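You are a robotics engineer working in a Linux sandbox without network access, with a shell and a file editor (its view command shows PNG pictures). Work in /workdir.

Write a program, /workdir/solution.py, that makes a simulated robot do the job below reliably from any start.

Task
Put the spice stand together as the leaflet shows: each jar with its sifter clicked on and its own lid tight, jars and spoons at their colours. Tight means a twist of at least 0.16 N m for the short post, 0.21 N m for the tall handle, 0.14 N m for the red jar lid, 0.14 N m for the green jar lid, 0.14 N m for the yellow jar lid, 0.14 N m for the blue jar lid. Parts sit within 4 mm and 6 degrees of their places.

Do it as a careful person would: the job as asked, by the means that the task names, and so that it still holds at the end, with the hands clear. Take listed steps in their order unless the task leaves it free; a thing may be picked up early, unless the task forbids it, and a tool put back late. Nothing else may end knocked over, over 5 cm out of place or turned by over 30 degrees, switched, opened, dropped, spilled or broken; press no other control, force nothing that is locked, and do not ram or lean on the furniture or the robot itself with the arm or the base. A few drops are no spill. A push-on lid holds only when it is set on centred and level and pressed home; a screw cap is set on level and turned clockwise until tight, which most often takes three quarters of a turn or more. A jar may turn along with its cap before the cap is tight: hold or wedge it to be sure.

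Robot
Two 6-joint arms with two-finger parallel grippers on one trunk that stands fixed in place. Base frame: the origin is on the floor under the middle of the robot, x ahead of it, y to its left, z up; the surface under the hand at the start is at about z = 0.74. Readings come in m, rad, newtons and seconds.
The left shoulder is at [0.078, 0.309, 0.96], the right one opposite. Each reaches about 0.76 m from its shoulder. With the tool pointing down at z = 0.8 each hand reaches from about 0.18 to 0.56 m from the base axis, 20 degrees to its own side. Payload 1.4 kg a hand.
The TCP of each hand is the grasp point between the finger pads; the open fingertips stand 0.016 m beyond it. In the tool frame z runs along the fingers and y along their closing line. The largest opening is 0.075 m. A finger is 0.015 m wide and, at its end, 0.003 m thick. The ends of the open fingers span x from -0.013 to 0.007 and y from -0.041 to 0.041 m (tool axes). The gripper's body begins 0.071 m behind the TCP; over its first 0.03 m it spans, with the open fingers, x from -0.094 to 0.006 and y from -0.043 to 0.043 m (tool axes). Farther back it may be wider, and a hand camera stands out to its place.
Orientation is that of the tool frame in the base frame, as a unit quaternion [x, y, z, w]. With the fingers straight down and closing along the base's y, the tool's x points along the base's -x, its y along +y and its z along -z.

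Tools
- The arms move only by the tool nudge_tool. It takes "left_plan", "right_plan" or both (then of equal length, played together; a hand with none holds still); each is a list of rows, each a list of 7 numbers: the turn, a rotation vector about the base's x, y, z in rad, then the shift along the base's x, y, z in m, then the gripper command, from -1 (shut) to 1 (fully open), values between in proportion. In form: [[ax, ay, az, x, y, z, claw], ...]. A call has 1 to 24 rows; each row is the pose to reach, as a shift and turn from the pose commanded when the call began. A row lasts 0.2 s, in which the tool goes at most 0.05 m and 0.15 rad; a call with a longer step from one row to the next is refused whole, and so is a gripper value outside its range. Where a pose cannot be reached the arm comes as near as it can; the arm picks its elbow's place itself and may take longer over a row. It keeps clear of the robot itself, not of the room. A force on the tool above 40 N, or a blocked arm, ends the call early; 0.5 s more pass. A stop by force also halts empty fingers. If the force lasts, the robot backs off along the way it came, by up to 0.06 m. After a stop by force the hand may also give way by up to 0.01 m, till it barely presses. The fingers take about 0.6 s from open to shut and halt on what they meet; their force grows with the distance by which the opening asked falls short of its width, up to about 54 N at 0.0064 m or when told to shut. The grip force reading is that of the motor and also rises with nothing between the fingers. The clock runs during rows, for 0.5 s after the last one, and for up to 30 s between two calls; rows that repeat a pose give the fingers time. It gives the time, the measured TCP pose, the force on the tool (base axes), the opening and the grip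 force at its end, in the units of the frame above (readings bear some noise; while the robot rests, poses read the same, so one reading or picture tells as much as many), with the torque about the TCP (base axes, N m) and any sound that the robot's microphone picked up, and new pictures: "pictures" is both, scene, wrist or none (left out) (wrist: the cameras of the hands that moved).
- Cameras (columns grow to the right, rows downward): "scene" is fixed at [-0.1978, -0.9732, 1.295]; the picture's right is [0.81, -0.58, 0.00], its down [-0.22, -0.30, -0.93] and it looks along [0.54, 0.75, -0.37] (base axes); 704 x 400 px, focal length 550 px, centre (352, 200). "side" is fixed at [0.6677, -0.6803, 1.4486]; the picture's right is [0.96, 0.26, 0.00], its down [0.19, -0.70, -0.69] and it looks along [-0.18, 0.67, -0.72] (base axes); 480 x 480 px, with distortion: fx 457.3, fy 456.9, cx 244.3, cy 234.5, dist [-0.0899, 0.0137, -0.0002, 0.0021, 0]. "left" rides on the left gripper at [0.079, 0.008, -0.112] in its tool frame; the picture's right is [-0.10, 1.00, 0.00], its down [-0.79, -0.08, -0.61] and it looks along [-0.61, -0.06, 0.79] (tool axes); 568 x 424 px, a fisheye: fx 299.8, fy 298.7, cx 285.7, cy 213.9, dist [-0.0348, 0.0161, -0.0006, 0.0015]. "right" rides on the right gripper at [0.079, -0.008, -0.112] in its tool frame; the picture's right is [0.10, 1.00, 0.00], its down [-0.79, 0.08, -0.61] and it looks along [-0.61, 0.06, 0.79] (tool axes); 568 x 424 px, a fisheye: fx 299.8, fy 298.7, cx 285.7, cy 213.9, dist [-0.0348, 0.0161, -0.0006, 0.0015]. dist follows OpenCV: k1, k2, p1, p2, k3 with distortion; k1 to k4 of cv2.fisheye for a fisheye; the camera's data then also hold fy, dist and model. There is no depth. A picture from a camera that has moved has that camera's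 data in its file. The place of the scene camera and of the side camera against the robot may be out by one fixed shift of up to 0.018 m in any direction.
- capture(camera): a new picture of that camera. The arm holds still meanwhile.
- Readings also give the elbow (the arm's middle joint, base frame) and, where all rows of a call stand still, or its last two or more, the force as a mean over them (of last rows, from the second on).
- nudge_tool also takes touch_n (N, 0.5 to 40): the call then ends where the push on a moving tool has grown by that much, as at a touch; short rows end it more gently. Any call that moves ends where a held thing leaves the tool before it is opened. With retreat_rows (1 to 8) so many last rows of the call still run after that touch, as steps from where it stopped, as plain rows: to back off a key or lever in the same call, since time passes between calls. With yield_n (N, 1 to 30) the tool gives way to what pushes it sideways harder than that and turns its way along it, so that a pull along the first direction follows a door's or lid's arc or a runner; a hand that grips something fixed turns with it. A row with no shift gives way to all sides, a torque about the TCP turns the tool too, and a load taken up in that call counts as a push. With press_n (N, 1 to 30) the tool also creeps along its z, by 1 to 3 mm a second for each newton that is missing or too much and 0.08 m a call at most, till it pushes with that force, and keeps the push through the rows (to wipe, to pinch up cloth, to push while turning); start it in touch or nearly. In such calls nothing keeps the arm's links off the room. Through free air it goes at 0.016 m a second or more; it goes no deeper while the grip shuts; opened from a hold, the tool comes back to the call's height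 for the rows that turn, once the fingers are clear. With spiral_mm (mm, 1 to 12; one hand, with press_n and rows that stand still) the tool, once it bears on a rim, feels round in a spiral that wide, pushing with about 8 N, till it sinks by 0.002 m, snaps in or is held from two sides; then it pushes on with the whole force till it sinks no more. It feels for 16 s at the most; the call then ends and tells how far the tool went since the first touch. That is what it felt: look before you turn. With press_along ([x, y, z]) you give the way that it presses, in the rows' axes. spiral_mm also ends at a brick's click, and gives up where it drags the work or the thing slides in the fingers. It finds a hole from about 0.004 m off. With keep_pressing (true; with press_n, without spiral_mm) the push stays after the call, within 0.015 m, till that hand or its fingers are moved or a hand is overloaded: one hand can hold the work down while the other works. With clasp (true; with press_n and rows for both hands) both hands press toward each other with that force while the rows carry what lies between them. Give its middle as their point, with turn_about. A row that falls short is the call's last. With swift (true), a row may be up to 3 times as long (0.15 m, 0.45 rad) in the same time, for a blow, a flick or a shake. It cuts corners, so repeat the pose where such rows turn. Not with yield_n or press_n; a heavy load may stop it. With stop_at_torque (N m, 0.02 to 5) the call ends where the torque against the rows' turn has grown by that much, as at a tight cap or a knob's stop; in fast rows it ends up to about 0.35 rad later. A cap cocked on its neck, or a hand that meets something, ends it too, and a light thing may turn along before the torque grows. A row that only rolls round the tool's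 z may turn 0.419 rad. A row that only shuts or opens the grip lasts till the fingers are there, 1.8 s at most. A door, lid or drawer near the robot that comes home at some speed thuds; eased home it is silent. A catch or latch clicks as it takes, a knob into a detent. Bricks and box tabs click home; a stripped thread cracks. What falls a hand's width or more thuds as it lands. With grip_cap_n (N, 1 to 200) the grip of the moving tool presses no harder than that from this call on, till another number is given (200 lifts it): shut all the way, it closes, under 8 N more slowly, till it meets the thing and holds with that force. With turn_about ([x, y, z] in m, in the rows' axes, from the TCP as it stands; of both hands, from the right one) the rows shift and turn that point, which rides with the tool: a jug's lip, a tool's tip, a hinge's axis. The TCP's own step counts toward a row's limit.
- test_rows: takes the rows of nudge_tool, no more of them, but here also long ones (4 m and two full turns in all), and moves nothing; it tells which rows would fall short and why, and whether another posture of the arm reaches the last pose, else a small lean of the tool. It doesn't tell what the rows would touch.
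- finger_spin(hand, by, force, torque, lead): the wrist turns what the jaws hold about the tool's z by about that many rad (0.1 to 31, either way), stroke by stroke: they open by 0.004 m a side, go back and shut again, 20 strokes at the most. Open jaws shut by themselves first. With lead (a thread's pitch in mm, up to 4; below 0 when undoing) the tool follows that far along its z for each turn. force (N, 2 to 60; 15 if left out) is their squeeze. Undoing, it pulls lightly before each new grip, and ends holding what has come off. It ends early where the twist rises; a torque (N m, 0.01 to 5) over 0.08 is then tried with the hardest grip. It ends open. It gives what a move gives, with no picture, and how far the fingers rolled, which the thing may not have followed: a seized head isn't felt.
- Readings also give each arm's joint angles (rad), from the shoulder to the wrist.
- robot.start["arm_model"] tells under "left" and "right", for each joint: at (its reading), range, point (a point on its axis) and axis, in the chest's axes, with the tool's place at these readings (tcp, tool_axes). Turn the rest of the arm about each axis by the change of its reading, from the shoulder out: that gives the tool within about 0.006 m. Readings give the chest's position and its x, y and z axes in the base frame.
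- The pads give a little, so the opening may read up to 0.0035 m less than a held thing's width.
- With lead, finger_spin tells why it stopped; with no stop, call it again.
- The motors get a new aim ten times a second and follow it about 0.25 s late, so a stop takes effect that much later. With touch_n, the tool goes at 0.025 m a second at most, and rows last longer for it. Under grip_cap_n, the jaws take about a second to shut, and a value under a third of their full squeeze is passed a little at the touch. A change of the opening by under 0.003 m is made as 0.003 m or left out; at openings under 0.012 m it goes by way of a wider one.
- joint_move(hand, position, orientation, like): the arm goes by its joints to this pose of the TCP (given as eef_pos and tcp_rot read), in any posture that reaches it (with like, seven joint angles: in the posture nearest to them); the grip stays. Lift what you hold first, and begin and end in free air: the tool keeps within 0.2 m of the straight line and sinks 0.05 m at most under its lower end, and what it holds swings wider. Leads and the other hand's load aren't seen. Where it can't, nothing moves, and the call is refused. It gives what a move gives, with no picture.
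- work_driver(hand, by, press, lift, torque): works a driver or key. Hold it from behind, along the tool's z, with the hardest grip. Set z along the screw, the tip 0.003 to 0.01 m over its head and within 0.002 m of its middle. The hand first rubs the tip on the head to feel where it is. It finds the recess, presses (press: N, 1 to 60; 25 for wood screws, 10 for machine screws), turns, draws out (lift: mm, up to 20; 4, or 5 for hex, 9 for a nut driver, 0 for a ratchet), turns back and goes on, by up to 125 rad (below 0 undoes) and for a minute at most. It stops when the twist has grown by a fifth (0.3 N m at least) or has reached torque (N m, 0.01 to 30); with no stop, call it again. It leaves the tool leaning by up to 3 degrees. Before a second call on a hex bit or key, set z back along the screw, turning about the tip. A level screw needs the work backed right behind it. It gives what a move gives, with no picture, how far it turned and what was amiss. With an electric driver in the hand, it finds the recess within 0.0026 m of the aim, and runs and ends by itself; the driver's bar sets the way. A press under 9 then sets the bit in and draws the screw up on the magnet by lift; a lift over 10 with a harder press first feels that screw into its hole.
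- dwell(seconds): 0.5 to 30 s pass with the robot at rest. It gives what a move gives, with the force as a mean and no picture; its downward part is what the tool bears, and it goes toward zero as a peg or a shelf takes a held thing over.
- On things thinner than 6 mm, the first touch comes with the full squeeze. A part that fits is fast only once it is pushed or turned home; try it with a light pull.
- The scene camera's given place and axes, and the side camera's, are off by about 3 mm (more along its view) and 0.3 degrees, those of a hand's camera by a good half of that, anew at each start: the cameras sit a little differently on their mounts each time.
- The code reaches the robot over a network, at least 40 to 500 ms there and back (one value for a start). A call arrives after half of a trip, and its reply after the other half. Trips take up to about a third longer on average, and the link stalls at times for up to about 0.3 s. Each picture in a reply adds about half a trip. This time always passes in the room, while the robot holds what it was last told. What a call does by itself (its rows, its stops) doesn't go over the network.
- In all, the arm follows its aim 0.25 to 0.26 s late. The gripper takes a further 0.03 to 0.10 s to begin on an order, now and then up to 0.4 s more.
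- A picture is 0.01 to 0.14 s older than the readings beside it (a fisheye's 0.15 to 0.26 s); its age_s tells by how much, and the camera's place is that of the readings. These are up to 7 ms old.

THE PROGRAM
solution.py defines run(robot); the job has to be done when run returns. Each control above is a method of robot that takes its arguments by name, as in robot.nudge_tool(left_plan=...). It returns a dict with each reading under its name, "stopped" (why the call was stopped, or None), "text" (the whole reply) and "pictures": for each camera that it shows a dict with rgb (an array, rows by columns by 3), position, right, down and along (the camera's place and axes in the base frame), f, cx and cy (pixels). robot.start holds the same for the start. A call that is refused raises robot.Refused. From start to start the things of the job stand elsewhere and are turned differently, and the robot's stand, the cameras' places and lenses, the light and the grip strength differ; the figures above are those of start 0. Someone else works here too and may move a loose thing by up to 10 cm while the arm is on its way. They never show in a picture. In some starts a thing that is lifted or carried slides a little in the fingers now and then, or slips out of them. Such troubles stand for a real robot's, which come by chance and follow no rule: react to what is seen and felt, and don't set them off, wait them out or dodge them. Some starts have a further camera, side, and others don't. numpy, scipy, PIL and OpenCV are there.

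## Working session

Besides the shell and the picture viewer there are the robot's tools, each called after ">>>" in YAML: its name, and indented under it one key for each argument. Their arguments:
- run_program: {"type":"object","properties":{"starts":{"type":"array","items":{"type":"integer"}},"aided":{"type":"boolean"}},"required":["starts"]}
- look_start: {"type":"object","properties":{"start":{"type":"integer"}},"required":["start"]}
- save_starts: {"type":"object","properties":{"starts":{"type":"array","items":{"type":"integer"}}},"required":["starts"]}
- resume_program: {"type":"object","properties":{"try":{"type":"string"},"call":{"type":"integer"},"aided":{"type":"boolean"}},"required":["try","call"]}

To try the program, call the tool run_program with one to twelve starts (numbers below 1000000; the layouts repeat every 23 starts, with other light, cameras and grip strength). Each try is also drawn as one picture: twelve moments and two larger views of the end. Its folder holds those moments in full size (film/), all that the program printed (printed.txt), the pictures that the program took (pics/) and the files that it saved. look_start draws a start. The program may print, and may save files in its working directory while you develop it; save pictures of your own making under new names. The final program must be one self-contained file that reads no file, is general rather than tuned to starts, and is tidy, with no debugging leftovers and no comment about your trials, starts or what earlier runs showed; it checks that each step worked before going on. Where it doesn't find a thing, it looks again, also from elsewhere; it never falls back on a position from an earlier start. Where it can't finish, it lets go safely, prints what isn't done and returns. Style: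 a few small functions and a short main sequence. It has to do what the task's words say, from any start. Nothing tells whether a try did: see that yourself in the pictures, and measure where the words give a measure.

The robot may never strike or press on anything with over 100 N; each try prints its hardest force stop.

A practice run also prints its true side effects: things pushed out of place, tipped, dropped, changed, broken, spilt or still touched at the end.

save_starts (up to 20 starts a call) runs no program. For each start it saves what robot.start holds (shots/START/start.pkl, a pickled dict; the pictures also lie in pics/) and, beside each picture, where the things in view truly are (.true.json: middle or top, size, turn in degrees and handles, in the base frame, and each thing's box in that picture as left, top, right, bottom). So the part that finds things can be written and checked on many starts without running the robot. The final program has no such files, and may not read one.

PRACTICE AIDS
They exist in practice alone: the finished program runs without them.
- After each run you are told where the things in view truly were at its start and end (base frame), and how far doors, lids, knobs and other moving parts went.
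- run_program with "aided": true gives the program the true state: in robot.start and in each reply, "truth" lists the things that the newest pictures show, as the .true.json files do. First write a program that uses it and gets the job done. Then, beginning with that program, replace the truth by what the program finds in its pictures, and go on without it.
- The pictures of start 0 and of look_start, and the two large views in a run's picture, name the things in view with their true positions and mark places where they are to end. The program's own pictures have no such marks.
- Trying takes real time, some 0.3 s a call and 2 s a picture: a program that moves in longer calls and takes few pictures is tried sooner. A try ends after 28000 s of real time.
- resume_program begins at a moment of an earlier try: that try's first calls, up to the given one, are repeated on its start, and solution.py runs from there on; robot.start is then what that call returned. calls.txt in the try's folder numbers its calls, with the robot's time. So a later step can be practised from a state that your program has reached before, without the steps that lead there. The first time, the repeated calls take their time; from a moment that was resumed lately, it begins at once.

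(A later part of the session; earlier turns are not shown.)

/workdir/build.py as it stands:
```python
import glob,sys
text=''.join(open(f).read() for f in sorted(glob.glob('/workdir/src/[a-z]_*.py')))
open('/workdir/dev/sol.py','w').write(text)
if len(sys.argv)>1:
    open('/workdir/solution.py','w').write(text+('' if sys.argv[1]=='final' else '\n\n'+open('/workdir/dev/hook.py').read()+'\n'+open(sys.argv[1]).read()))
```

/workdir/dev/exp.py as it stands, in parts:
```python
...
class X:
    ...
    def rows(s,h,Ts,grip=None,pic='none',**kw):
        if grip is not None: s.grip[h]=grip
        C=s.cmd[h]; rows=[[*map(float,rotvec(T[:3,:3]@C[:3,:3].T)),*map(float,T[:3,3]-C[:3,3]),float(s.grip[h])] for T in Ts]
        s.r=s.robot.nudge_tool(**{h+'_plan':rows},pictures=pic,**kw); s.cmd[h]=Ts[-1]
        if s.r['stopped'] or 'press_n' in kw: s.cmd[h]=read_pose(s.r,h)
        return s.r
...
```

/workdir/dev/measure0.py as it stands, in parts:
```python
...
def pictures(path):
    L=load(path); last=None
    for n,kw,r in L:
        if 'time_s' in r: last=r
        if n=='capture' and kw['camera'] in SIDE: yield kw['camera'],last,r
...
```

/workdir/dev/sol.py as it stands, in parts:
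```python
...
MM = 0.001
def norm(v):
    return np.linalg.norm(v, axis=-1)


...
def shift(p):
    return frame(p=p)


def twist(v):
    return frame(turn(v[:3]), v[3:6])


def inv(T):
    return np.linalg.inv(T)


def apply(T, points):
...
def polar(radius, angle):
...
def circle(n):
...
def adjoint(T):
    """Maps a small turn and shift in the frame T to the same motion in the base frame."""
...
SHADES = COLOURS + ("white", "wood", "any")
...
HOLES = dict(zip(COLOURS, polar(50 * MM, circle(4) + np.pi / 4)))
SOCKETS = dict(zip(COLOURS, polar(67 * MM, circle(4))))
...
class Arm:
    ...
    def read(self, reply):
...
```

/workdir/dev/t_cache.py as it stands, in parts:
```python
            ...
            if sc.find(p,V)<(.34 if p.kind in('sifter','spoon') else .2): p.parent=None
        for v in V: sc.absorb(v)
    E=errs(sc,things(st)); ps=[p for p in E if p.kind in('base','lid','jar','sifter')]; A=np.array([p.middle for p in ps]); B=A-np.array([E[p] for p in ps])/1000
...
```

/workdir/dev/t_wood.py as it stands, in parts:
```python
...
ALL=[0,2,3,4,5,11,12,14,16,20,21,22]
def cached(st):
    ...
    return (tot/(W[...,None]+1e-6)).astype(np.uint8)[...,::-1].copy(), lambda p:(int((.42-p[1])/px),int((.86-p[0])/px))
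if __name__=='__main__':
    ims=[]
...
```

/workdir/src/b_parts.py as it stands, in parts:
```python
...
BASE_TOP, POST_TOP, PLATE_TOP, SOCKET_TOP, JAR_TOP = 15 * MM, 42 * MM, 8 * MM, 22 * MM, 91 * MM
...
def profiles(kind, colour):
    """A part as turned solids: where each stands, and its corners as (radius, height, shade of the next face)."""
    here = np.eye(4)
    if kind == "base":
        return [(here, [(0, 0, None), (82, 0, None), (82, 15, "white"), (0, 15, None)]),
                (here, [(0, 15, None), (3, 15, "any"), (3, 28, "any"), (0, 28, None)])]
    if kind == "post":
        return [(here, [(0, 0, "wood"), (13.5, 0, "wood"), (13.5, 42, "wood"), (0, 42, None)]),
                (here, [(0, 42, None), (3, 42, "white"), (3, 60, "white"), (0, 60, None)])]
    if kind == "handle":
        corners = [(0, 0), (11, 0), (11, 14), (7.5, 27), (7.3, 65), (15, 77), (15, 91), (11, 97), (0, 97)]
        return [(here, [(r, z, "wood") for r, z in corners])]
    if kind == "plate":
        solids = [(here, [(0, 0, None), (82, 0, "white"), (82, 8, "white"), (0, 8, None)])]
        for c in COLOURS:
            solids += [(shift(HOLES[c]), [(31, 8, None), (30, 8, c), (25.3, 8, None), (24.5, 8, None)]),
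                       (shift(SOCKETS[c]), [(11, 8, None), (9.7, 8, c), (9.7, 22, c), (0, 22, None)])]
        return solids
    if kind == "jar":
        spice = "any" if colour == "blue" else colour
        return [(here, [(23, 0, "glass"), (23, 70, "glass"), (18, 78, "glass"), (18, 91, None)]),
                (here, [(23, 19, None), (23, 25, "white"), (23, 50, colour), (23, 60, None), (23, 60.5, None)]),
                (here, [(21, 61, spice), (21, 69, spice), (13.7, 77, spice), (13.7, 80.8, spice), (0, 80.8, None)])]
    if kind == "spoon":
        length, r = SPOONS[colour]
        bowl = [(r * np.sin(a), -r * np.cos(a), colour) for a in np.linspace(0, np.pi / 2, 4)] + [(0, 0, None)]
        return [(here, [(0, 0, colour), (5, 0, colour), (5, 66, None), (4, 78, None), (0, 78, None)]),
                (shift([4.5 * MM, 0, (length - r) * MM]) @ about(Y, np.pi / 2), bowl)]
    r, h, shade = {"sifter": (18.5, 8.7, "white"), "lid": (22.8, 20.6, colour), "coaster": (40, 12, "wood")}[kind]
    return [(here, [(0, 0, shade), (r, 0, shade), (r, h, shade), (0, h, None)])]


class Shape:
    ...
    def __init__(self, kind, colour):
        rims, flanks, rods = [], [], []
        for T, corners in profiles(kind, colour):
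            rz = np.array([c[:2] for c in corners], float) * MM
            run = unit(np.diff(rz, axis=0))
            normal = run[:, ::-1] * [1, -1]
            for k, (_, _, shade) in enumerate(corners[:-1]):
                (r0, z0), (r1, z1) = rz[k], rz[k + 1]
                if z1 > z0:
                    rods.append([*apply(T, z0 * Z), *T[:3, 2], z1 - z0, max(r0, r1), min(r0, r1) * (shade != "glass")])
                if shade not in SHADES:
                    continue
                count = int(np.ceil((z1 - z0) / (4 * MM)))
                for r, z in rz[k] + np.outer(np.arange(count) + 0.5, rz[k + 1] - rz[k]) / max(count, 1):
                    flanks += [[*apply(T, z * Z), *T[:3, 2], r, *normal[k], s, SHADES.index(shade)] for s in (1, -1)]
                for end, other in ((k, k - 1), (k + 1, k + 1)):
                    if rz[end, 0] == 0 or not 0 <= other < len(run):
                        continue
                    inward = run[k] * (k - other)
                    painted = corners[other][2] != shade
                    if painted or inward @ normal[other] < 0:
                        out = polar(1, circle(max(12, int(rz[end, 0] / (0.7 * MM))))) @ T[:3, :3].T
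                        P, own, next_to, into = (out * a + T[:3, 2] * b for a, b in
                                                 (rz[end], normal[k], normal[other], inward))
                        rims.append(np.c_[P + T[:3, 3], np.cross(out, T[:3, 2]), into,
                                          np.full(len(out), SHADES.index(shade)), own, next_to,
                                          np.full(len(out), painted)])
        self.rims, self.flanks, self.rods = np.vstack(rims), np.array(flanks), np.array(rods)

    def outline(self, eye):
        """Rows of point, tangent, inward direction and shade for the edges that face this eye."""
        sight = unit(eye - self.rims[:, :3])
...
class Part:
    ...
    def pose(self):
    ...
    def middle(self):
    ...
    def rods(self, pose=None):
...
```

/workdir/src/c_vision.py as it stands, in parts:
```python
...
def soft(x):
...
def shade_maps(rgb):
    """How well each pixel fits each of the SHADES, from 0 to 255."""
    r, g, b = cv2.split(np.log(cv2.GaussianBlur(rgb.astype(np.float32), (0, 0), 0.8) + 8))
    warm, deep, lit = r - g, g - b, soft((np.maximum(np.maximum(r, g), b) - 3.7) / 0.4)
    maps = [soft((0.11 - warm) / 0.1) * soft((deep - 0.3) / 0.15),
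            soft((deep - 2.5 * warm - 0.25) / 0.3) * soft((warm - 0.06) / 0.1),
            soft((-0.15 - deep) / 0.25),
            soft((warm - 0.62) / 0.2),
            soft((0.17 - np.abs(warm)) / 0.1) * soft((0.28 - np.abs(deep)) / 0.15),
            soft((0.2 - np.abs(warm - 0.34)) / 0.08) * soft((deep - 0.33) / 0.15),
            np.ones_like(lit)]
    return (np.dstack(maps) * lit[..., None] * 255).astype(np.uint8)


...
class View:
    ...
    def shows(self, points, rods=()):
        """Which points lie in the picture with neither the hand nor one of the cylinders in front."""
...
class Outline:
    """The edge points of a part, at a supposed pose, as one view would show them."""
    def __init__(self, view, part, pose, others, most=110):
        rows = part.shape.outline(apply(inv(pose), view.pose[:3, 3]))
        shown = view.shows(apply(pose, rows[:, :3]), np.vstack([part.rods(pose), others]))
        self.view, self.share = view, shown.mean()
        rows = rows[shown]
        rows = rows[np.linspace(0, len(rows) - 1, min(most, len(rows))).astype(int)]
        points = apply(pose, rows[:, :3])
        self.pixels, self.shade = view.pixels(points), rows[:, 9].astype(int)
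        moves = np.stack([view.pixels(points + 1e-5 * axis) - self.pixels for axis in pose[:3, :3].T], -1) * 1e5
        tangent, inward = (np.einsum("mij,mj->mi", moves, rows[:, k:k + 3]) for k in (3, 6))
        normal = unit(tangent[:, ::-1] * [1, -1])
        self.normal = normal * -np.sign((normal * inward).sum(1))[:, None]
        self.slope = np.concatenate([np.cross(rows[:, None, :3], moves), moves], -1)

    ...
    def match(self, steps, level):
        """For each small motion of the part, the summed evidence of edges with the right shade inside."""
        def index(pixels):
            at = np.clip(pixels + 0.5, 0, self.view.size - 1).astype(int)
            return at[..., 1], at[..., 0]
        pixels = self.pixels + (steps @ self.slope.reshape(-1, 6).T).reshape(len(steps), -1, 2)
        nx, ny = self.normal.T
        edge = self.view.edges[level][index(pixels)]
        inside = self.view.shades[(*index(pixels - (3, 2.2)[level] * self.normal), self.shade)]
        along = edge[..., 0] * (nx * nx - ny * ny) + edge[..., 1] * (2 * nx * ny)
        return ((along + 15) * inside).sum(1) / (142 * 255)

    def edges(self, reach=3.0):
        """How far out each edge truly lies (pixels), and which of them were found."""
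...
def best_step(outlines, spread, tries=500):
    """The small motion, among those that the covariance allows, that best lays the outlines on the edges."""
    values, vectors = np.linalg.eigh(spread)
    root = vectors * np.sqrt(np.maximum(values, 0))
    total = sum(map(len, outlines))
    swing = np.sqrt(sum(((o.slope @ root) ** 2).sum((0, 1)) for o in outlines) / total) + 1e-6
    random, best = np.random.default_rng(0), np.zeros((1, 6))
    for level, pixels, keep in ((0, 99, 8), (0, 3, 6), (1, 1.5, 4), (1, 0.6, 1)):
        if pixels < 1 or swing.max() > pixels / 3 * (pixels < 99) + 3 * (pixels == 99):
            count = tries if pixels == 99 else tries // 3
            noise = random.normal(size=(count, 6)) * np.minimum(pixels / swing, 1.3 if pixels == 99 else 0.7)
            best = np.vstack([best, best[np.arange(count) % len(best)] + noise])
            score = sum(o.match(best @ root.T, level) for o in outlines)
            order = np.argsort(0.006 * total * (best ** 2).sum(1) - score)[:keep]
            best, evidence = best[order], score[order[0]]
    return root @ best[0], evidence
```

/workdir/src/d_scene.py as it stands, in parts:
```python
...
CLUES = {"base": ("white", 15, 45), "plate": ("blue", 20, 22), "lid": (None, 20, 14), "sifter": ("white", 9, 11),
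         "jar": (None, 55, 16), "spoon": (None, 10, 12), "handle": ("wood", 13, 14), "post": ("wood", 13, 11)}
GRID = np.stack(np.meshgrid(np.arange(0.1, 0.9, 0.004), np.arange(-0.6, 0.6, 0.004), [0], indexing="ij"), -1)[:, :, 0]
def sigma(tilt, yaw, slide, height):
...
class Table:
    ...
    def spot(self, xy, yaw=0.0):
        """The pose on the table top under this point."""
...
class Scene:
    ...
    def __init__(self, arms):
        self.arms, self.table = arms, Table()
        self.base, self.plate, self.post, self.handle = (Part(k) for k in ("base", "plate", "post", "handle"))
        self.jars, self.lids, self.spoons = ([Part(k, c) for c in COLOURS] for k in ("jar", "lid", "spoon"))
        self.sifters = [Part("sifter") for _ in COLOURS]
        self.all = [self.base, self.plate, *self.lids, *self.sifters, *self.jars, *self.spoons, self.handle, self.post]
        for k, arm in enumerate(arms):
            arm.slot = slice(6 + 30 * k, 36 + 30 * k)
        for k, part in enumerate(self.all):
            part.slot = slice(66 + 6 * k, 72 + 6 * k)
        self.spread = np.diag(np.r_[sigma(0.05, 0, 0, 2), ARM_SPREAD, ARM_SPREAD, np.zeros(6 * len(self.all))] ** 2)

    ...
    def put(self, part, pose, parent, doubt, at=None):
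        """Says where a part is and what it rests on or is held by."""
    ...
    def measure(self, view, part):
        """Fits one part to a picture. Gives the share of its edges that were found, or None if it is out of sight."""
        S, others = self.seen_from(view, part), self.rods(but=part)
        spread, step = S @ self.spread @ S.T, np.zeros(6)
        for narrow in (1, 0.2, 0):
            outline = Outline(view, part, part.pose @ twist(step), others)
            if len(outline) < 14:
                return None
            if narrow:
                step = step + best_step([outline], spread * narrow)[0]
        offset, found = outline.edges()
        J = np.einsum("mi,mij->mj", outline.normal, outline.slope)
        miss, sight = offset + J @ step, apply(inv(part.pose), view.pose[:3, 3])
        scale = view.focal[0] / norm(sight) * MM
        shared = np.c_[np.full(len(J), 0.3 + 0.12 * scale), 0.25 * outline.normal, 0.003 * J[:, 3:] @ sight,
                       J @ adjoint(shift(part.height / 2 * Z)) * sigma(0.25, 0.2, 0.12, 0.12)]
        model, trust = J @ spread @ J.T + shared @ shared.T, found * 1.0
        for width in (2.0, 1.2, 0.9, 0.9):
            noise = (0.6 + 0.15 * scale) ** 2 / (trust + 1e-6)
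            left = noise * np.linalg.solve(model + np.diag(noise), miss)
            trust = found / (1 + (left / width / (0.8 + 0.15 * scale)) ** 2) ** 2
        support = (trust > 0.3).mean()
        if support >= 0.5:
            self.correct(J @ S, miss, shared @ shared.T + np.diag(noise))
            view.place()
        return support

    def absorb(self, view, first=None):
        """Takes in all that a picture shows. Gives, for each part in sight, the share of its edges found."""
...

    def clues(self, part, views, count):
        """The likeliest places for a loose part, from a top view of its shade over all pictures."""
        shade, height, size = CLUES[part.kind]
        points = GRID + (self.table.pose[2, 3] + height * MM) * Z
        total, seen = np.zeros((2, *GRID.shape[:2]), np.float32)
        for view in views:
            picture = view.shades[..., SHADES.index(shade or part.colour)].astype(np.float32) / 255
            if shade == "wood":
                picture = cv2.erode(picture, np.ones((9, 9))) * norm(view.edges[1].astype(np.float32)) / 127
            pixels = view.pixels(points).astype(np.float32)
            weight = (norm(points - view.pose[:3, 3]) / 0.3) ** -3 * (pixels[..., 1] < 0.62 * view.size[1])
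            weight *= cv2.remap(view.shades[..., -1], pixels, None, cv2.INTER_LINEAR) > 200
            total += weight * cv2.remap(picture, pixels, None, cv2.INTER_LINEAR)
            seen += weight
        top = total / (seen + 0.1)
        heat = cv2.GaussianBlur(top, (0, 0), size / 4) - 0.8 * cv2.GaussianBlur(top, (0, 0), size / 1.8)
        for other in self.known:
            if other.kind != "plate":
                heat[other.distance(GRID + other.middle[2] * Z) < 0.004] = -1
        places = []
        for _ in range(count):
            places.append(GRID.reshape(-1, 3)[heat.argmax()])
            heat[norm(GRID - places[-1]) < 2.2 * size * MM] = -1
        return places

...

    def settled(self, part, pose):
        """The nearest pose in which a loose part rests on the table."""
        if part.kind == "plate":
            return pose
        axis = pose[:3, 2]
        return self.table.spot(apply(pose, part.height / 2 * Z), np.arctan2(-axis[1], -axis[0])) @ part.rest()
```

View /workdir/pics/a.png

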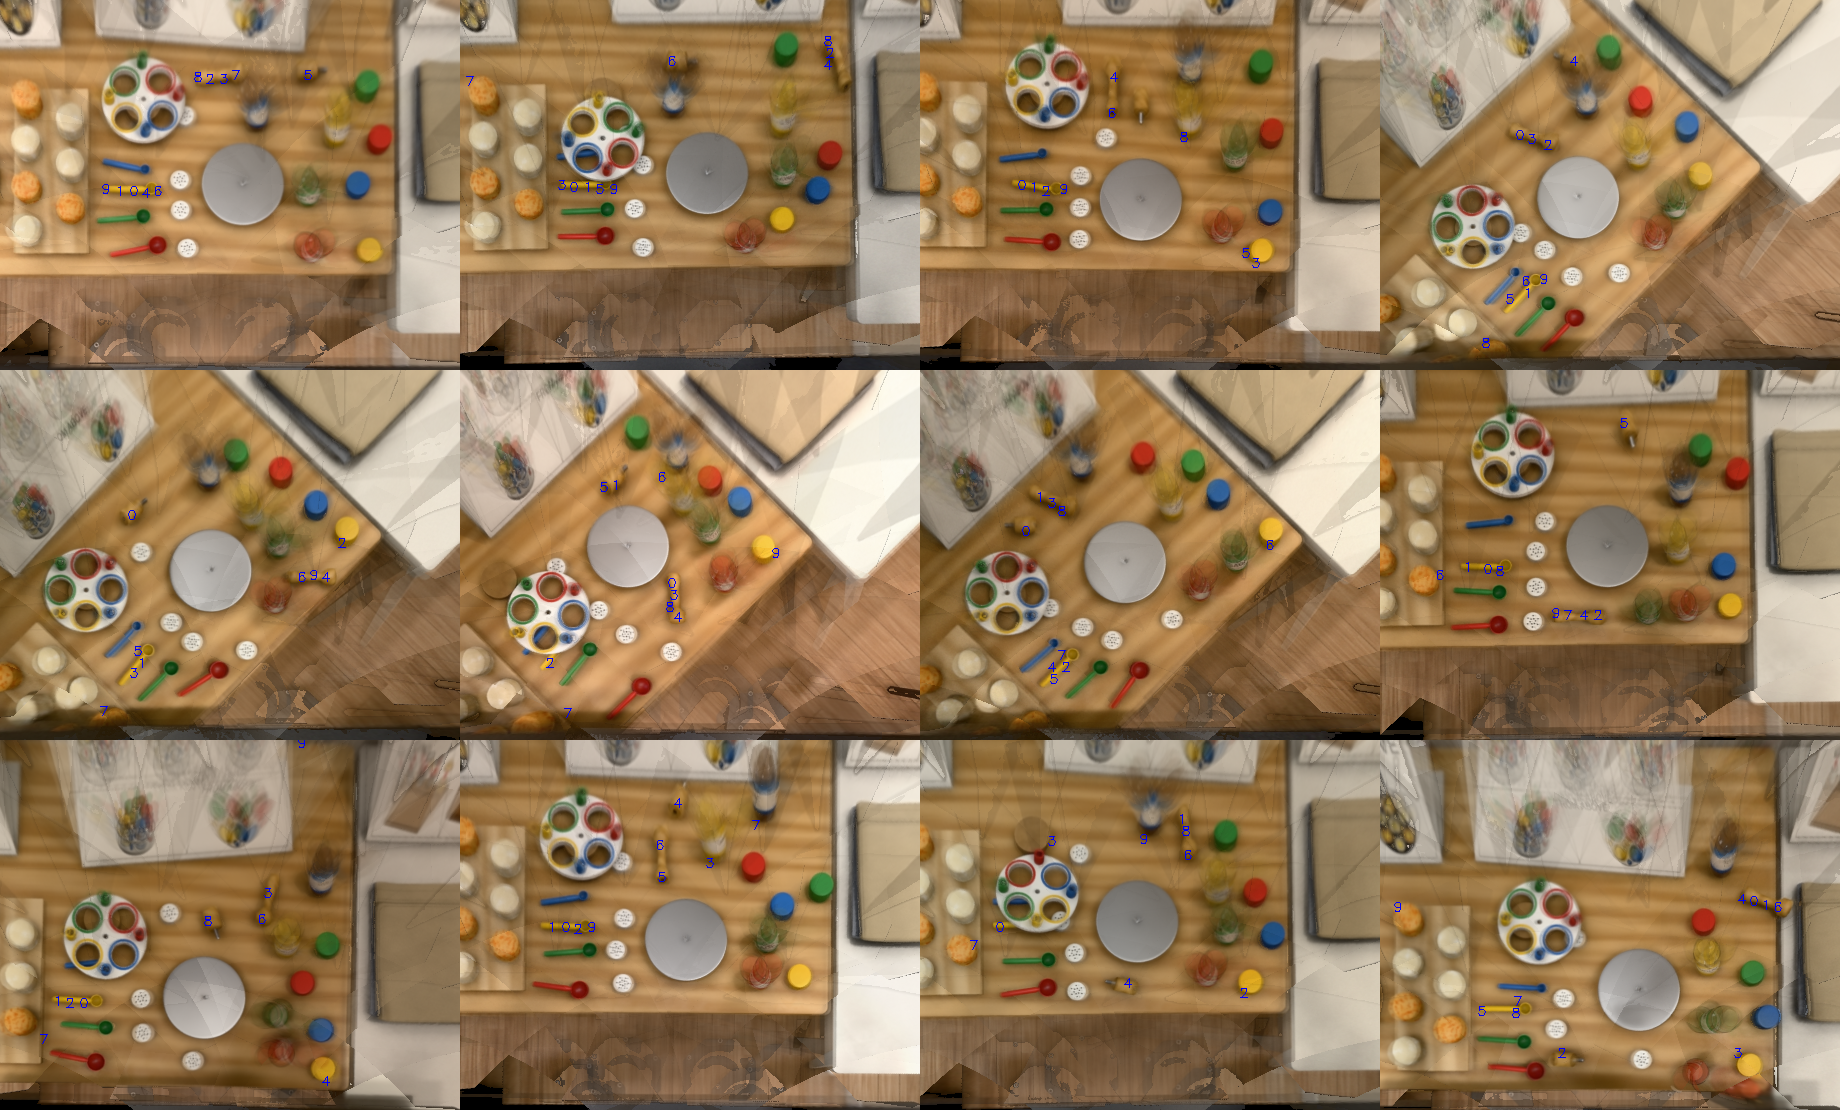

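```bash
cd /workdir; cat > dev/ed.py <<'E'
def sub(f,a,b):
    f='/workdir/src/'+f if '/' not in f else f
    s=open(f).read(); assert s.count(a)==1,(f,s.count(a),a); open(f,'w').write(s.replace(a,b))
def cut(f,a,b,new):
    """replace from the start of a up to (not including) b"""
    f='/workdir/src/'+f if '/' not in f else f
    s=open(f).read(); assert s.count(a)==1,(f,s.count(a),a); i=s.index(a); j=s.index(b,i+1) if b else len(s); open(f,'w').write(s[:i]+new+s[j:])
E
cat > dev/t_shape.py <<'E'
from t_wood import *
from collections import defaultdict
def report(items):
    D=defaultdict(list)
    for sc,v,parts in items:
        for p in parts:
            o=Outline(v,p,p.pose,sc.rods(but=p),400)
            if len(o)<14: continue
            off,f=o.edges(); scale=v.focal[0]/norm(p.middle-v.pose[:3,3])*MM
            if (f&(abs(off)<1.5)).mean()<.45: continue
            for row,d,g in zip(o.rows,off,f):
                P=row[:3]*1000; r=np.hypot(*P[:2]); flank=abs(row[5])>.3
                if p.kind=='plate':
                    c=np.vstack([[0,0,0],*HOLES.values(),*SOCKETS.values()])*1000; rr=norm((P-c)[:,:2]); r=rr[0] if rr[0]>81.5 else rr[1:].min() if rr[5:].min()<11.5 else rr[1:5].min()
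                key=(p.kind if p.kind not in('jar','spoon') else p.name,'F' if flank else 'R',round(r) if not flank else 0,round(P[2]) if not flank else int(P[2]//10*10),SHADES[int(row[9])] if p.kind not in('plate','lid') else '')
                if p.kind=='spoon' and P[2]>70: key=(p.name,'B',0,0,'')
                D[key].append((d,g,scale))
    last=None
    for k in sorted(D):
        d=np.array(D[k]); g=d[:,1]>0
        if g.sum()<5: continue
        if k[0]!=last: print('\n'+k[0],end=': '); last=k[0]
        print('%s%d,%d%s %.0f%% %+.2f±%.2f'%(k[1],k[2],k[3],k[4][:1],100*(g&(abs(d[:,0])<1.5*np.maximum(1,d[:,2]*.6))).mean(),np.median(d[g,0]/d[g,2]),1.5*np.median(abs(d[g,0]/d[g,2]-np.median(d[g,0]/d[g,2])))),end=' | ')
    print()
if __name__=='__main__':
    def gen():
        for st in ALL:
            sc,V,truth=cached(st)
            for v in V: yield sc,v,[p for p in sc.known if norm(p.middle-v.pose[:3,3])<.4]
    report(gen())
E
python3 - <<'E'
import sys; sys.path.insert(0,'dev')
from ed import *
sub('c_vision.py','''        points = apply(pose, rows[:, :3])
        self.pixels''','''        self.rows, points = rows, apply(pose, rows[:, :3])
        self.pixels''')
E
python3 build.py; cd dev; python3 t_shape.py
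```

```text
base: F0,10a 88% -0.19±1.41 | F0,20a 90% -0.49±1.11 | R3,15a 89% -0.20±0.80 | R3,28a 74% -0.64±0.95 | R82,15w 100% -0.20±0.38 | 
blue jar: F0,20w 67% +0.54±0.62 | F0,30w 83% +0.02±1.31 | F0,40w 31% +0.06±0.69 | F0,60a 72% +1.54±0.59 | F0,70a 70% +0.98±0.88 | R14,81a 95% -0.15±0.69 | R21,69a 86% +0.88±0.73 | R23,25w 90% +0.33±0.30 | R23,50b 100% +0.17±0.29 | R23,50w 75% -0.09±0.34 | R23,60b 74% +0.41±0.31 | 
blue spoon: B0,0 99% -0.13±0.79 | F0,0b 100% +0.37±0.31 | F0,10b 100% +0.44±0.24 | F0,20b 100% +0.47±0.27 | F0,30b 100% +0.48±0.29 | F0,40b 100% +0.44±0.25 | F0,50b 100% +0.49±0.27 | F0,60b 100% +0.48±0.23 | R5,0b 97% -0.14±0.61 | R5,66b 43% +0.97±2.61 | 
green jar: F0,20w 60% +0.30±0.54 | F0,30w 26% +0.47±0.48 | F0,50g 31% -2.25±1.69 | F0,60g 80% +0.02±0.83 | F0,70g 82% -0.71±1.17 | R14,81g 96% -0.09±0.53 | R21,69g 60% +0.42±1.21 | R23,25w 78% +0.25±0.36 | R23,50g 100% +0.15±0.34 | R23,50w 65% -0.14±0.35 | R23,60g 84% +0.08±0.37 | 
green spoon: B0,0 96% -0.42±0.76 | F0,0g 100% +0.22±0.28 | F0,10g 100% +0.30±0.24 | F0,20g 100% +0.31±0.26 | F0,30g 100% +0.36±0.23 | F0,40g 100% +0.37±0.28 | F0,50g 100% +0.41±0.26 | F0,60g 100% +0.40±0.29 | R5,0g 100% +0.39±0.66 | R5,66g 39% +0.42±3.05 | 
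lid: F0,0 94% +0.13±0.53 | F0,10 99% +0.37±0.44 | R23,0 98% +0.01±0.36 | R23,21 99% +0.08±0.36 | 
plate: F0,0 96% +0.07±0.44 | F0,10 100% +0.09±0.38 | F0,20 100% +0.25±0.36 | R10,8 100% +0.16±0.34 | R10,22 98% +0.12±0.50 | R25,8 88% +0.04±0.59 | R30,8 93% +0.14±0.33 | R82,0 87% -0.38±0.61 | R82,8 69% -0.25±0.43 | 
red jar: F0,20w 12% +0.60±0.61 | F0,30w 4% +0.75±0.21 | F0,50r 71% -0.74±1.26 | F0,60r 83% +0.44±1.16 | F0,70r 65% -1.10±1.10 | R14,81r 82% +0.26±0.88 | R21,69r 93% +0.27±0.59 | R23,25w 61% +0.17±0.35 | R23,50r 100% +0.17±0.35 | R23,50w 36% -0.29±0.40 | R23,60r 73% +0.17±0.51 | 
red spoon: B0,0 96% -0.14±0.65 | F0,0r 100% +0.24±0.31 | F0,10r 99% +0.31±0.31 | F0,20r 100% +0.37±0.30 | F0,30r 100% +0.42±0.26 | F0,40r 100% +0.41±0.27 | F0,50r 100% +0.45±0.29 | F0,60r 100% +0.45±0.33 | R5,0r 97% +0.40±0.57 | R5,66r 31% +1.49±2.65 | 
sifter: F0,0w 100% +0.06±0.32 | R18,0w 74% -0.38±0.93 | R18,9w 100% +0.03±0.24 | 
yellow jar: F0,20w 56% +0.36±0.38 | F0,30w 22% +0.39±0.32 | F0,50y 94% +0.07±0.55 | F0,60y 87% -0.29±0.52 | F0,70y 64% -1.36±0.83 | R14,81y 94% +0.04±0.40 | R21,69y 93% -0.03±0.64 | R23,25w 64% +0.01±0.30 | R23,50w 54% -0.33±0.28 | R23,50y 100% +0.30±0.31 | R23,60y 77% +0.16±0.42 | 
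yellow spoon: B0,0 94% +0.15±0.64 | F0,0y 99% -0.05±0.44 | F0,10y 100% +0.03±0.36 | F0,20y 100% +0.07±0.39 | F0,30y 100% +0.05±0.44 | F0,40y 95% +0.13±0.36 | F0,50y 99% +0.18±0.40 | F0,60y 100% +0.21±0.40 | R5,0y 100% +0.11±0.88 | R5,66y 40% +1.12±2.67 | 
```

```bash
cd /workdir; python3 - <<'E'
import sys; sys.path.insert(0,'dev')
from ed import *
cut('b_parts.py','''        spice = "any"''','''    if kind == "spoon":''','''        spice = "any" if colour == "blue" else colour
        return [(here, [(23, 0, "glass"), (23, 70, "glass"), (18, 78, "glass"), (18, 91, None)]),
                (here, [(23, 19, colour), (23, 25.2, "any"), (23, 49.9, colour), (23, 60.1, None), (23, 61, None)]),
                (here, [(21.3, 61, spice), (21.3, 68.7, spice), (13.7, 76, spice), (13.7, 80.8, spice), (0, 80.8, None)])]
''')
sub('b_parts.py','[(0, 0, colour), (5, 0, colour), (5, 66, None), (4, 78, None), (0, 78, None)]','[(0, 0, colour), (5.25, 0, colour), (5.25, 68, colour), (4, 77, None)]')
sub('b_parts.py','painted = corners[other][2] != shade','painted = shade not in ("any", corners[other][2])')
sub('b_parts.py','[(0, 0, None), (82, 0, None), (82, 15, "white"), (0, 15, None)]','[(0, 0, None), (81.8, 0, None), (81.8, 15, "white"), (0, 15, None)]')
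sub('b_parts.py','[(0, 0, None), (82, 0, "white"), (82, 8, "white"), (0, 8, None)]','[(0, 0, None), (81.7, 0, "white"), (81.7, 8, "white"), (0, 8, None)]')
sub('b_parts.py','[(0, 15, None), (3, 15, "any"), (3, 28, "any"), (0, 28, None)]','[(2.8, 15, "any"), (2.8, 27.6, "any"), (0, 27.6, None)]')
sub('b_parts.py','[(0, 42, None), (3, 42, "white"), (3, 60, "white"), (0, 60, None)]','[(3, 42, "white"), (3, 60, "white"), (0, 60, None)]')
sub('b_parts.py','(22.8, 20.6, colour)','(22.9, 20.6, colour)')
sub('c_vision.py','return ((along + 15) * inside).sum(1) / (142 * 255)','return (along + 15) * inside / (142 * 255)')
sub('c_vision.py','"""For each small motion of the part, the summed evidence of edges with the right shade inside."""','"""For each small motion of the part and each point, the evidence of an edge with the right shade inside."""')
cut('c_vision.py','''    for level, pixels, keep in''',None,'''    for level, pixels, count, keep in ((0, 99, tries, 8), (0, 3, 150, 6), (1, 1.5, 150, 4), (1, 0.6, 100, 1)):
        if level or swing.max() > 2.5:
            noise = random.normal(size=(count, 6)) * np.minimum(pixels / swing, 1.3 if pixels == 99 else 0.7)
            best = np.vstack([best, best[np.arange(count) % len(best)] + noise])
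            score = sum(o.match(best @ root.T, level).sum(1) for o in outlines)
            best = best[np.argsort(0.006 * total * (best ** 2).sum(1) - score)[:keep]]
    return root @ best[0]
''')
sub('d_scene.py','best_step([outline], spread * narrow)[0]','best_step([outline], spread * narrow)')
cut('d_scene.py','CLUES = ','GRID =','''CLUES = {"base": [("white", 45, 15 * MM * Z, 3)],      # shade, size of its patch, where it is on the part, tries
         "plate": [("blue", 22, HOLES["blue"] + PLATE_TOP * Z, 6)],
         "lid": [(None, 14, 20 * MM * Z, 4)],
         "sifter": [("white", 11, 9 * MM * Z, 6)],
         "jar": [(None, 16, 55 * MM * Z, 4)],
         "spoon": [(None, 12, 65 * MM * Z, 4)],
         "handle": [("wood", 14, 48 * MM * Z, 8)],
         "post": [("wood", 11, 25 * MM * Z, 4), ("white", 5, 52 * MM * Z, 5)]}
''')
cut('d_scene.py','    def clues(','    def settled(','''    def clues(self, part, views, shade, size, height, count):
        """The likeliest places for a patch of this shade, in a top view made from all pictures."""
        points = GRID + height * Z
        total, seen = np.zeros((2, *GRID.shape[:2]), np.float32)
        for view in views:
            picture = view.shades[..., SHADES.index(shade)].astype(np.float32) / 255
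            if shade == "wood":
                picture = cv2.erode(picture, np.ones((5, 5))) * norm(view.edges[1].astype(np.float32)) / 127
            free = (view.shades[..., -1] > 200).astype(np.uint8)
            free[int(0.62 * len(free)):] = 0
            for other in self.known:
                if other is not part:
                    hull = cv2.convexHull(view.pixels(apply(other.pose, other.shape.skin)).astype(np.int32))
                    cv2.fillConvexPoly(free, hull, 0)
            pixels = view.pixels(points).astype(np.float32)
            free = cv2.remap(cv2.erode(free, np.ones((7, 7))), pixels, None, cv2.INTER_NEAREST)
            weight = (norm(points - view.pose[:3, 3]) / 0.3) ** -3 * free
            total += weight * cv2.remap(picture, pixels, None, cv2.INTER_LINEAR)
            seen += weight
        top = total / (seen + 0.1)
        heat = cv2.GaussianBlur(top, (0, 0), size / 4) - (0.8 + 1 / size) * cv2.GaussianBlur(top, (0, 0), size / 1.8)
        places = []
        for _ in range(count):
            places.append(points.reshape(-1, 3)[heat.argmax()])
            heat[norm(points - places[-1]) < max(2.2 * size, 25) * MM] = -1
        return places

    def rate(self, part, pose, views, doubt):
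        """Moves a supposed pose onto the edges of several pictures. Gives the evidence, which has to come
        from all sides of the part, and the better pose."""
        others = self.rods(but=part)
        outlines = [o for o in (Outline(view, part, pose, others, 40) for view in views) if len(o) > 8]
        if not outlines:
            return 0.0, pose
        root = adjoint(inv(pose) @ shift(apply(pose, part.height / 2 * Z))) * doubt
        root[2] *= not part.round
        step = best_step(outlines, root @ root.T)
        evidence = np.concatenate([o.match(step[None], 1)[0] for o in outlines])
        rows = np.vstack([o.rows for o in outlines])
        sides = (rows[:, 1] > 0) + 2 * np.minimum(rows[:, 2] / part.height * 3, 2).astype(int) * (pose[2, 2] < 0.7)
        counts = np.bincount(sides)
        means = np.maximum(np.bincount(sides, evidence) + 0.3, 0.3) / (counts + 4)
        return np.exp(np.average(np.log(means), weights=np.minimum(counts, 12))), pose @ twist(step)

    def find(self, part, views):
        """Searches the pictures for a loose part."""
        rest = shift(12 * MM * Z * (part.kind == "plate")) @ part.rest()
        yaws = circle(12 if part.kind in ("plate", "post", "handle", "spoon") else 1)
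        found = []
        for shade, size, mark, count in CLUES[part.kind]:
            mark = apply(rest, mark)
            for place in self.clues(part, views, shade or part.colour, size, self.table.pose[2, 3] + mark[2], count):
                near = sorted((v for v in views if v.shows(place[None] + 0.01 * Z, self.rods(but=part))[0]),
                              key=lambda v: norm(v.pose[:3, 3] - place))[:5]
                slide = 18 if part.kind in ("spoon", "handle") else min(size, 13)
                for yaw in yaws:
                    pose = self.table.spot(place, yaw) @ shift(mark * [-1, -1, 0]) @ rest
                    found.append((*self.rate(part, pose, near[:3], sigma(0, 10, slide, 0)), near))
        for doubt, keep in ((sigma(0, 6, 6, 0), 10), (sigma(0, 3, 2, 0), 5), (sigma(0, 1, 1, 0), 3)):
            doubt = doubt + sigma(3, 0, 0, 2) * (part.kind == "plate")
            found = sorted(found, key=lambda f: -f[0])[:keep]
            found = [(*self.rate(part, self.settled(part, pose), near, doubt), near) for _, pose, near in found]
        found.sort(key=lambda f: -f[0])
        self.found = found
        evidence, pose, _ = found[0]
        self.put(part, self.settled(part, pose), self.table,
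                 sigma(4, 3, 3, 3) if part.kind == "plate" else sigma(0.2, 4, 3, 0.2))
        return evidence

''')
sub('b_parts.py','''np.array(flanks), np.array(rods)
''','''np.array(flanks), np.array(rods)
        self.skin = np.vstack([apply(T, polar(r * MM, circle(max(6, int(r / 3)))) + z * MM * Z)
                               for T, corners in profiles(kind, colour) for r, z, _ in corners if r])
''')
sub('d_scene.py','np.r_[sigma(0.05, 0, 0, 2),','np.r_[sigma(0.05, 1, 10, 2),')
sub('c_vision.py','soft((deep - 0.33) / 0.15),','soft((deep - 0.33) / 0.15) * soft((0.6 - deep + 2.5 * warm) / 0.3),')
s=open('dev/t_cache.py').read().replace("        for v in V: sc.absorb(v)","        if len(parts)>4:\n            for v in V: sc.absorb(v)"); open('dev/t_cache.py','w').write(s)
E
cat > dev/t_wood2.py <<'E'
from t_wood import *
for st in map(int,sys.argv[1:]):
    sc,V,truth=cached(st); t0=time.time(); out=[]
    for p in (sc.handle,sc.post):
        e=sc.find(p,V); c,yaw=truth[p.kind]; a=p.pose[:3,2]
        alt=max([f[0] for f in sc.found if norm(f[1][:3,3]-p.pose[:3,3])>.02]+[0])
        out.append('%s %.2f/%.2f err %.1f mm %.1f deg'%(p.kind,e,alt,norm(p.middle[:2]-c)*1000,(np.degrees(np.arctan2(a[1],a[0]))-yaw+90)%180-90))
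    print(st,*out,'t %.1f'%(time.time()-t0),sep=' | ')
E
python3 build.py; cd dev; (python3 t_cache.py 0 2 3 4 5 11 > /tmp/o1 & python3 t_cache.py 12 14 16 20 21 22 > /tmp/o2; wait); cat /tmp/o1 /tmp/o2; (python3 t_wood2.py 0 2 3 4 5 11 > /tmp/o1 & python3 t_wood2.py 12 14 16 20 21 22 > /tmp/o2; wait); cat /tmp/o1 /tmp/o2
```

```text
0 mean [-2.5  0.2 -0.9] scale 1.0047 rot 0.14 res mm 0.5 table 0.7387 [ 0.5  0.3  0.2  0.8  1.  -3.6] [-0.1  0.2 -0.3  1.5 -0.8 -1.6]
2 mean [13.1 10.5  0. ] scale 1.0013 rot 1.37 res mm 0.6 table 0.7397 [-1.4  0.7 -0.7  0.5 -0.2 -1.2] [ 1.6 -0.8  0.  -3.4  1.3  3. ]
3 mean [ 7.2 -6.4 -0.5] scale 1.0058 rot -0.58 res mm 0.4 table 0.7392 [-0.3  0.  -0.5 -1.4 -2.6 -3.2] [ 0.1 -0.1 -0.2 -0.7  2.5 -0.1]
4 mean [6.9 8.1 0.2] scale 1.0057 rot 0.91 res mm 0.4 table 0.7398 [-1.4 -0.  -0.3  0.5 -0.3 -3.1] [ 0.2 -0.5 -0.2 -2.3 -1.9  0.7]
5 mean [12.7  5.8  0.7] scale 1.0051 rot 0.94 res mm 0.4 table 0.7403 [-0.6  0.1 -0.4 -0.9  0.5 -2.2] [ 0.4 -0.2 -0.4 -2.9 -1.2 -2.9]
11 mean [ 3.  -3.2 -0.2] scale 1.0034 rot -0.13 res mm 0.5 table 0.7395 [ 0.1  0.  -0.2 -0.4  0.1  2.3] [ 0.1  0.2 -0.1 -0.4  1.2 -2.6]
12 mean [6.  4.9 0.8] scale 1.0025 rot 0.66 res mm 0.4 table 0.7404 [-0.8 -0.1  0.1  0.3  0.3  2.9] [ 0.7 -0.3 -0.1 -1.4  0.1 -2.2]
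14 mean [-1.   5.1 -1.2] scale 1.0039 rot 0.88 res mm 0.6 table 0.7384 [-0.5  0.8 -0.4  2.4  0.7 -1.7] [ 0.9  0.   0.2 -0.3  0.4 -1.8]
16 mean [-7.5 -8.3 -0.1] scale 1.0060 rot -1.59 res mm 0.5 table 0.7395 [ 1.5 -0.5  0.5 -1.3  0.8  2.2] [-1.3  0.6 -0.1  3.7  0.7 -0.4]
20 mean [ 0.2 -3.8  0.6] scale 1.0021 rot -0.76 res mm 0.4 table 0.7403 [ 0.7 -0.1  0.  -1.1  0.5 -2. ] [-0.6 -0.1  0.1  0.6 -0.   2.1]
21 mean [ 0.4 10.2  0.9] scale 1.0031 rot 0.99 res mm 0.4 table 0.7406 [-0.8  0.1  0.2  1.8  1.  -3.1] [ 0.6 -0.7  0.2 -0.6 -1.3  1.8]
22 mean [-10.9  -2.2  -0.1] scale 1.0038 rot -0.11 res mm 0.4 table 0.7394 [-0.5  0.2  0.7  2.1 -1.  -0.1] [-0.7  0.   0.2  3.1 -1.1 -1.7]
0 | handle 0.50/0.00 err 4.1 mm -9.6 deg | post 0.32/0.22 err 3.4 mm -3.8 deg | t 2.4
2 | handle 0.41/0.00 err 7.9 mm 13.0 deg | post 0.28/0.00 err 4.6 mm 3.6 deg | t 2.4
3 | handle 0.39/0.37 err 1.9 mm 8.3 deg | post 0.38/0.31 err 1.9 mm 1.5 deg | t 2.4
4 | handle 0.51/0.00 err 0.8 mm -6.4 deg | post 0.40/0.39 err 603.4 mm 34.8 deg | t 2.2
5 | handle 0.57/0.00 err 0.7 mm 8.7 deg | post 0.41/0.38 err 424.1 mm -27.0 deg | t 2.3
11 | handle 0.66/0.00 err 3.4 mm 1.3 deg | post 0.39/0.38 err 2.6 mm 1.4 deg | t 2.2
12 | handle 0.47/0.40 err 0.8 mm -5.0 deg | post 0.36/0.35 err 392.2 mm 18.0 deg | t 2.1
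14 | handle 0.67/0.47 err 2.4 mm 9.9 deg | post 0.38/0.24 err 2.8 mm 1.8 deg | t 2.2
16 | handle 0.42/0.00 err 12.4 mm -10.6 deg | post 0.12/0.07 err 486.4 mm -26.2 deg | t 2.0
20 | handle 0.48/0.39 err 4.3 mm 7.8 deg | post 0.37/0.31 err 8.1 mm 0.2 deg | t 2.2
21 | handle 0.41/0.34 err 2.8 mm -7.1 deg | post 0.55/0.42 err 3.2 mm 1.3 deg | t 2.2
22 | handle 0.56/0.00 err 6.9 mm -2.5 deg | post 0.45/0.35 err 7.1 mm -3.2 deg | t 2.3
```

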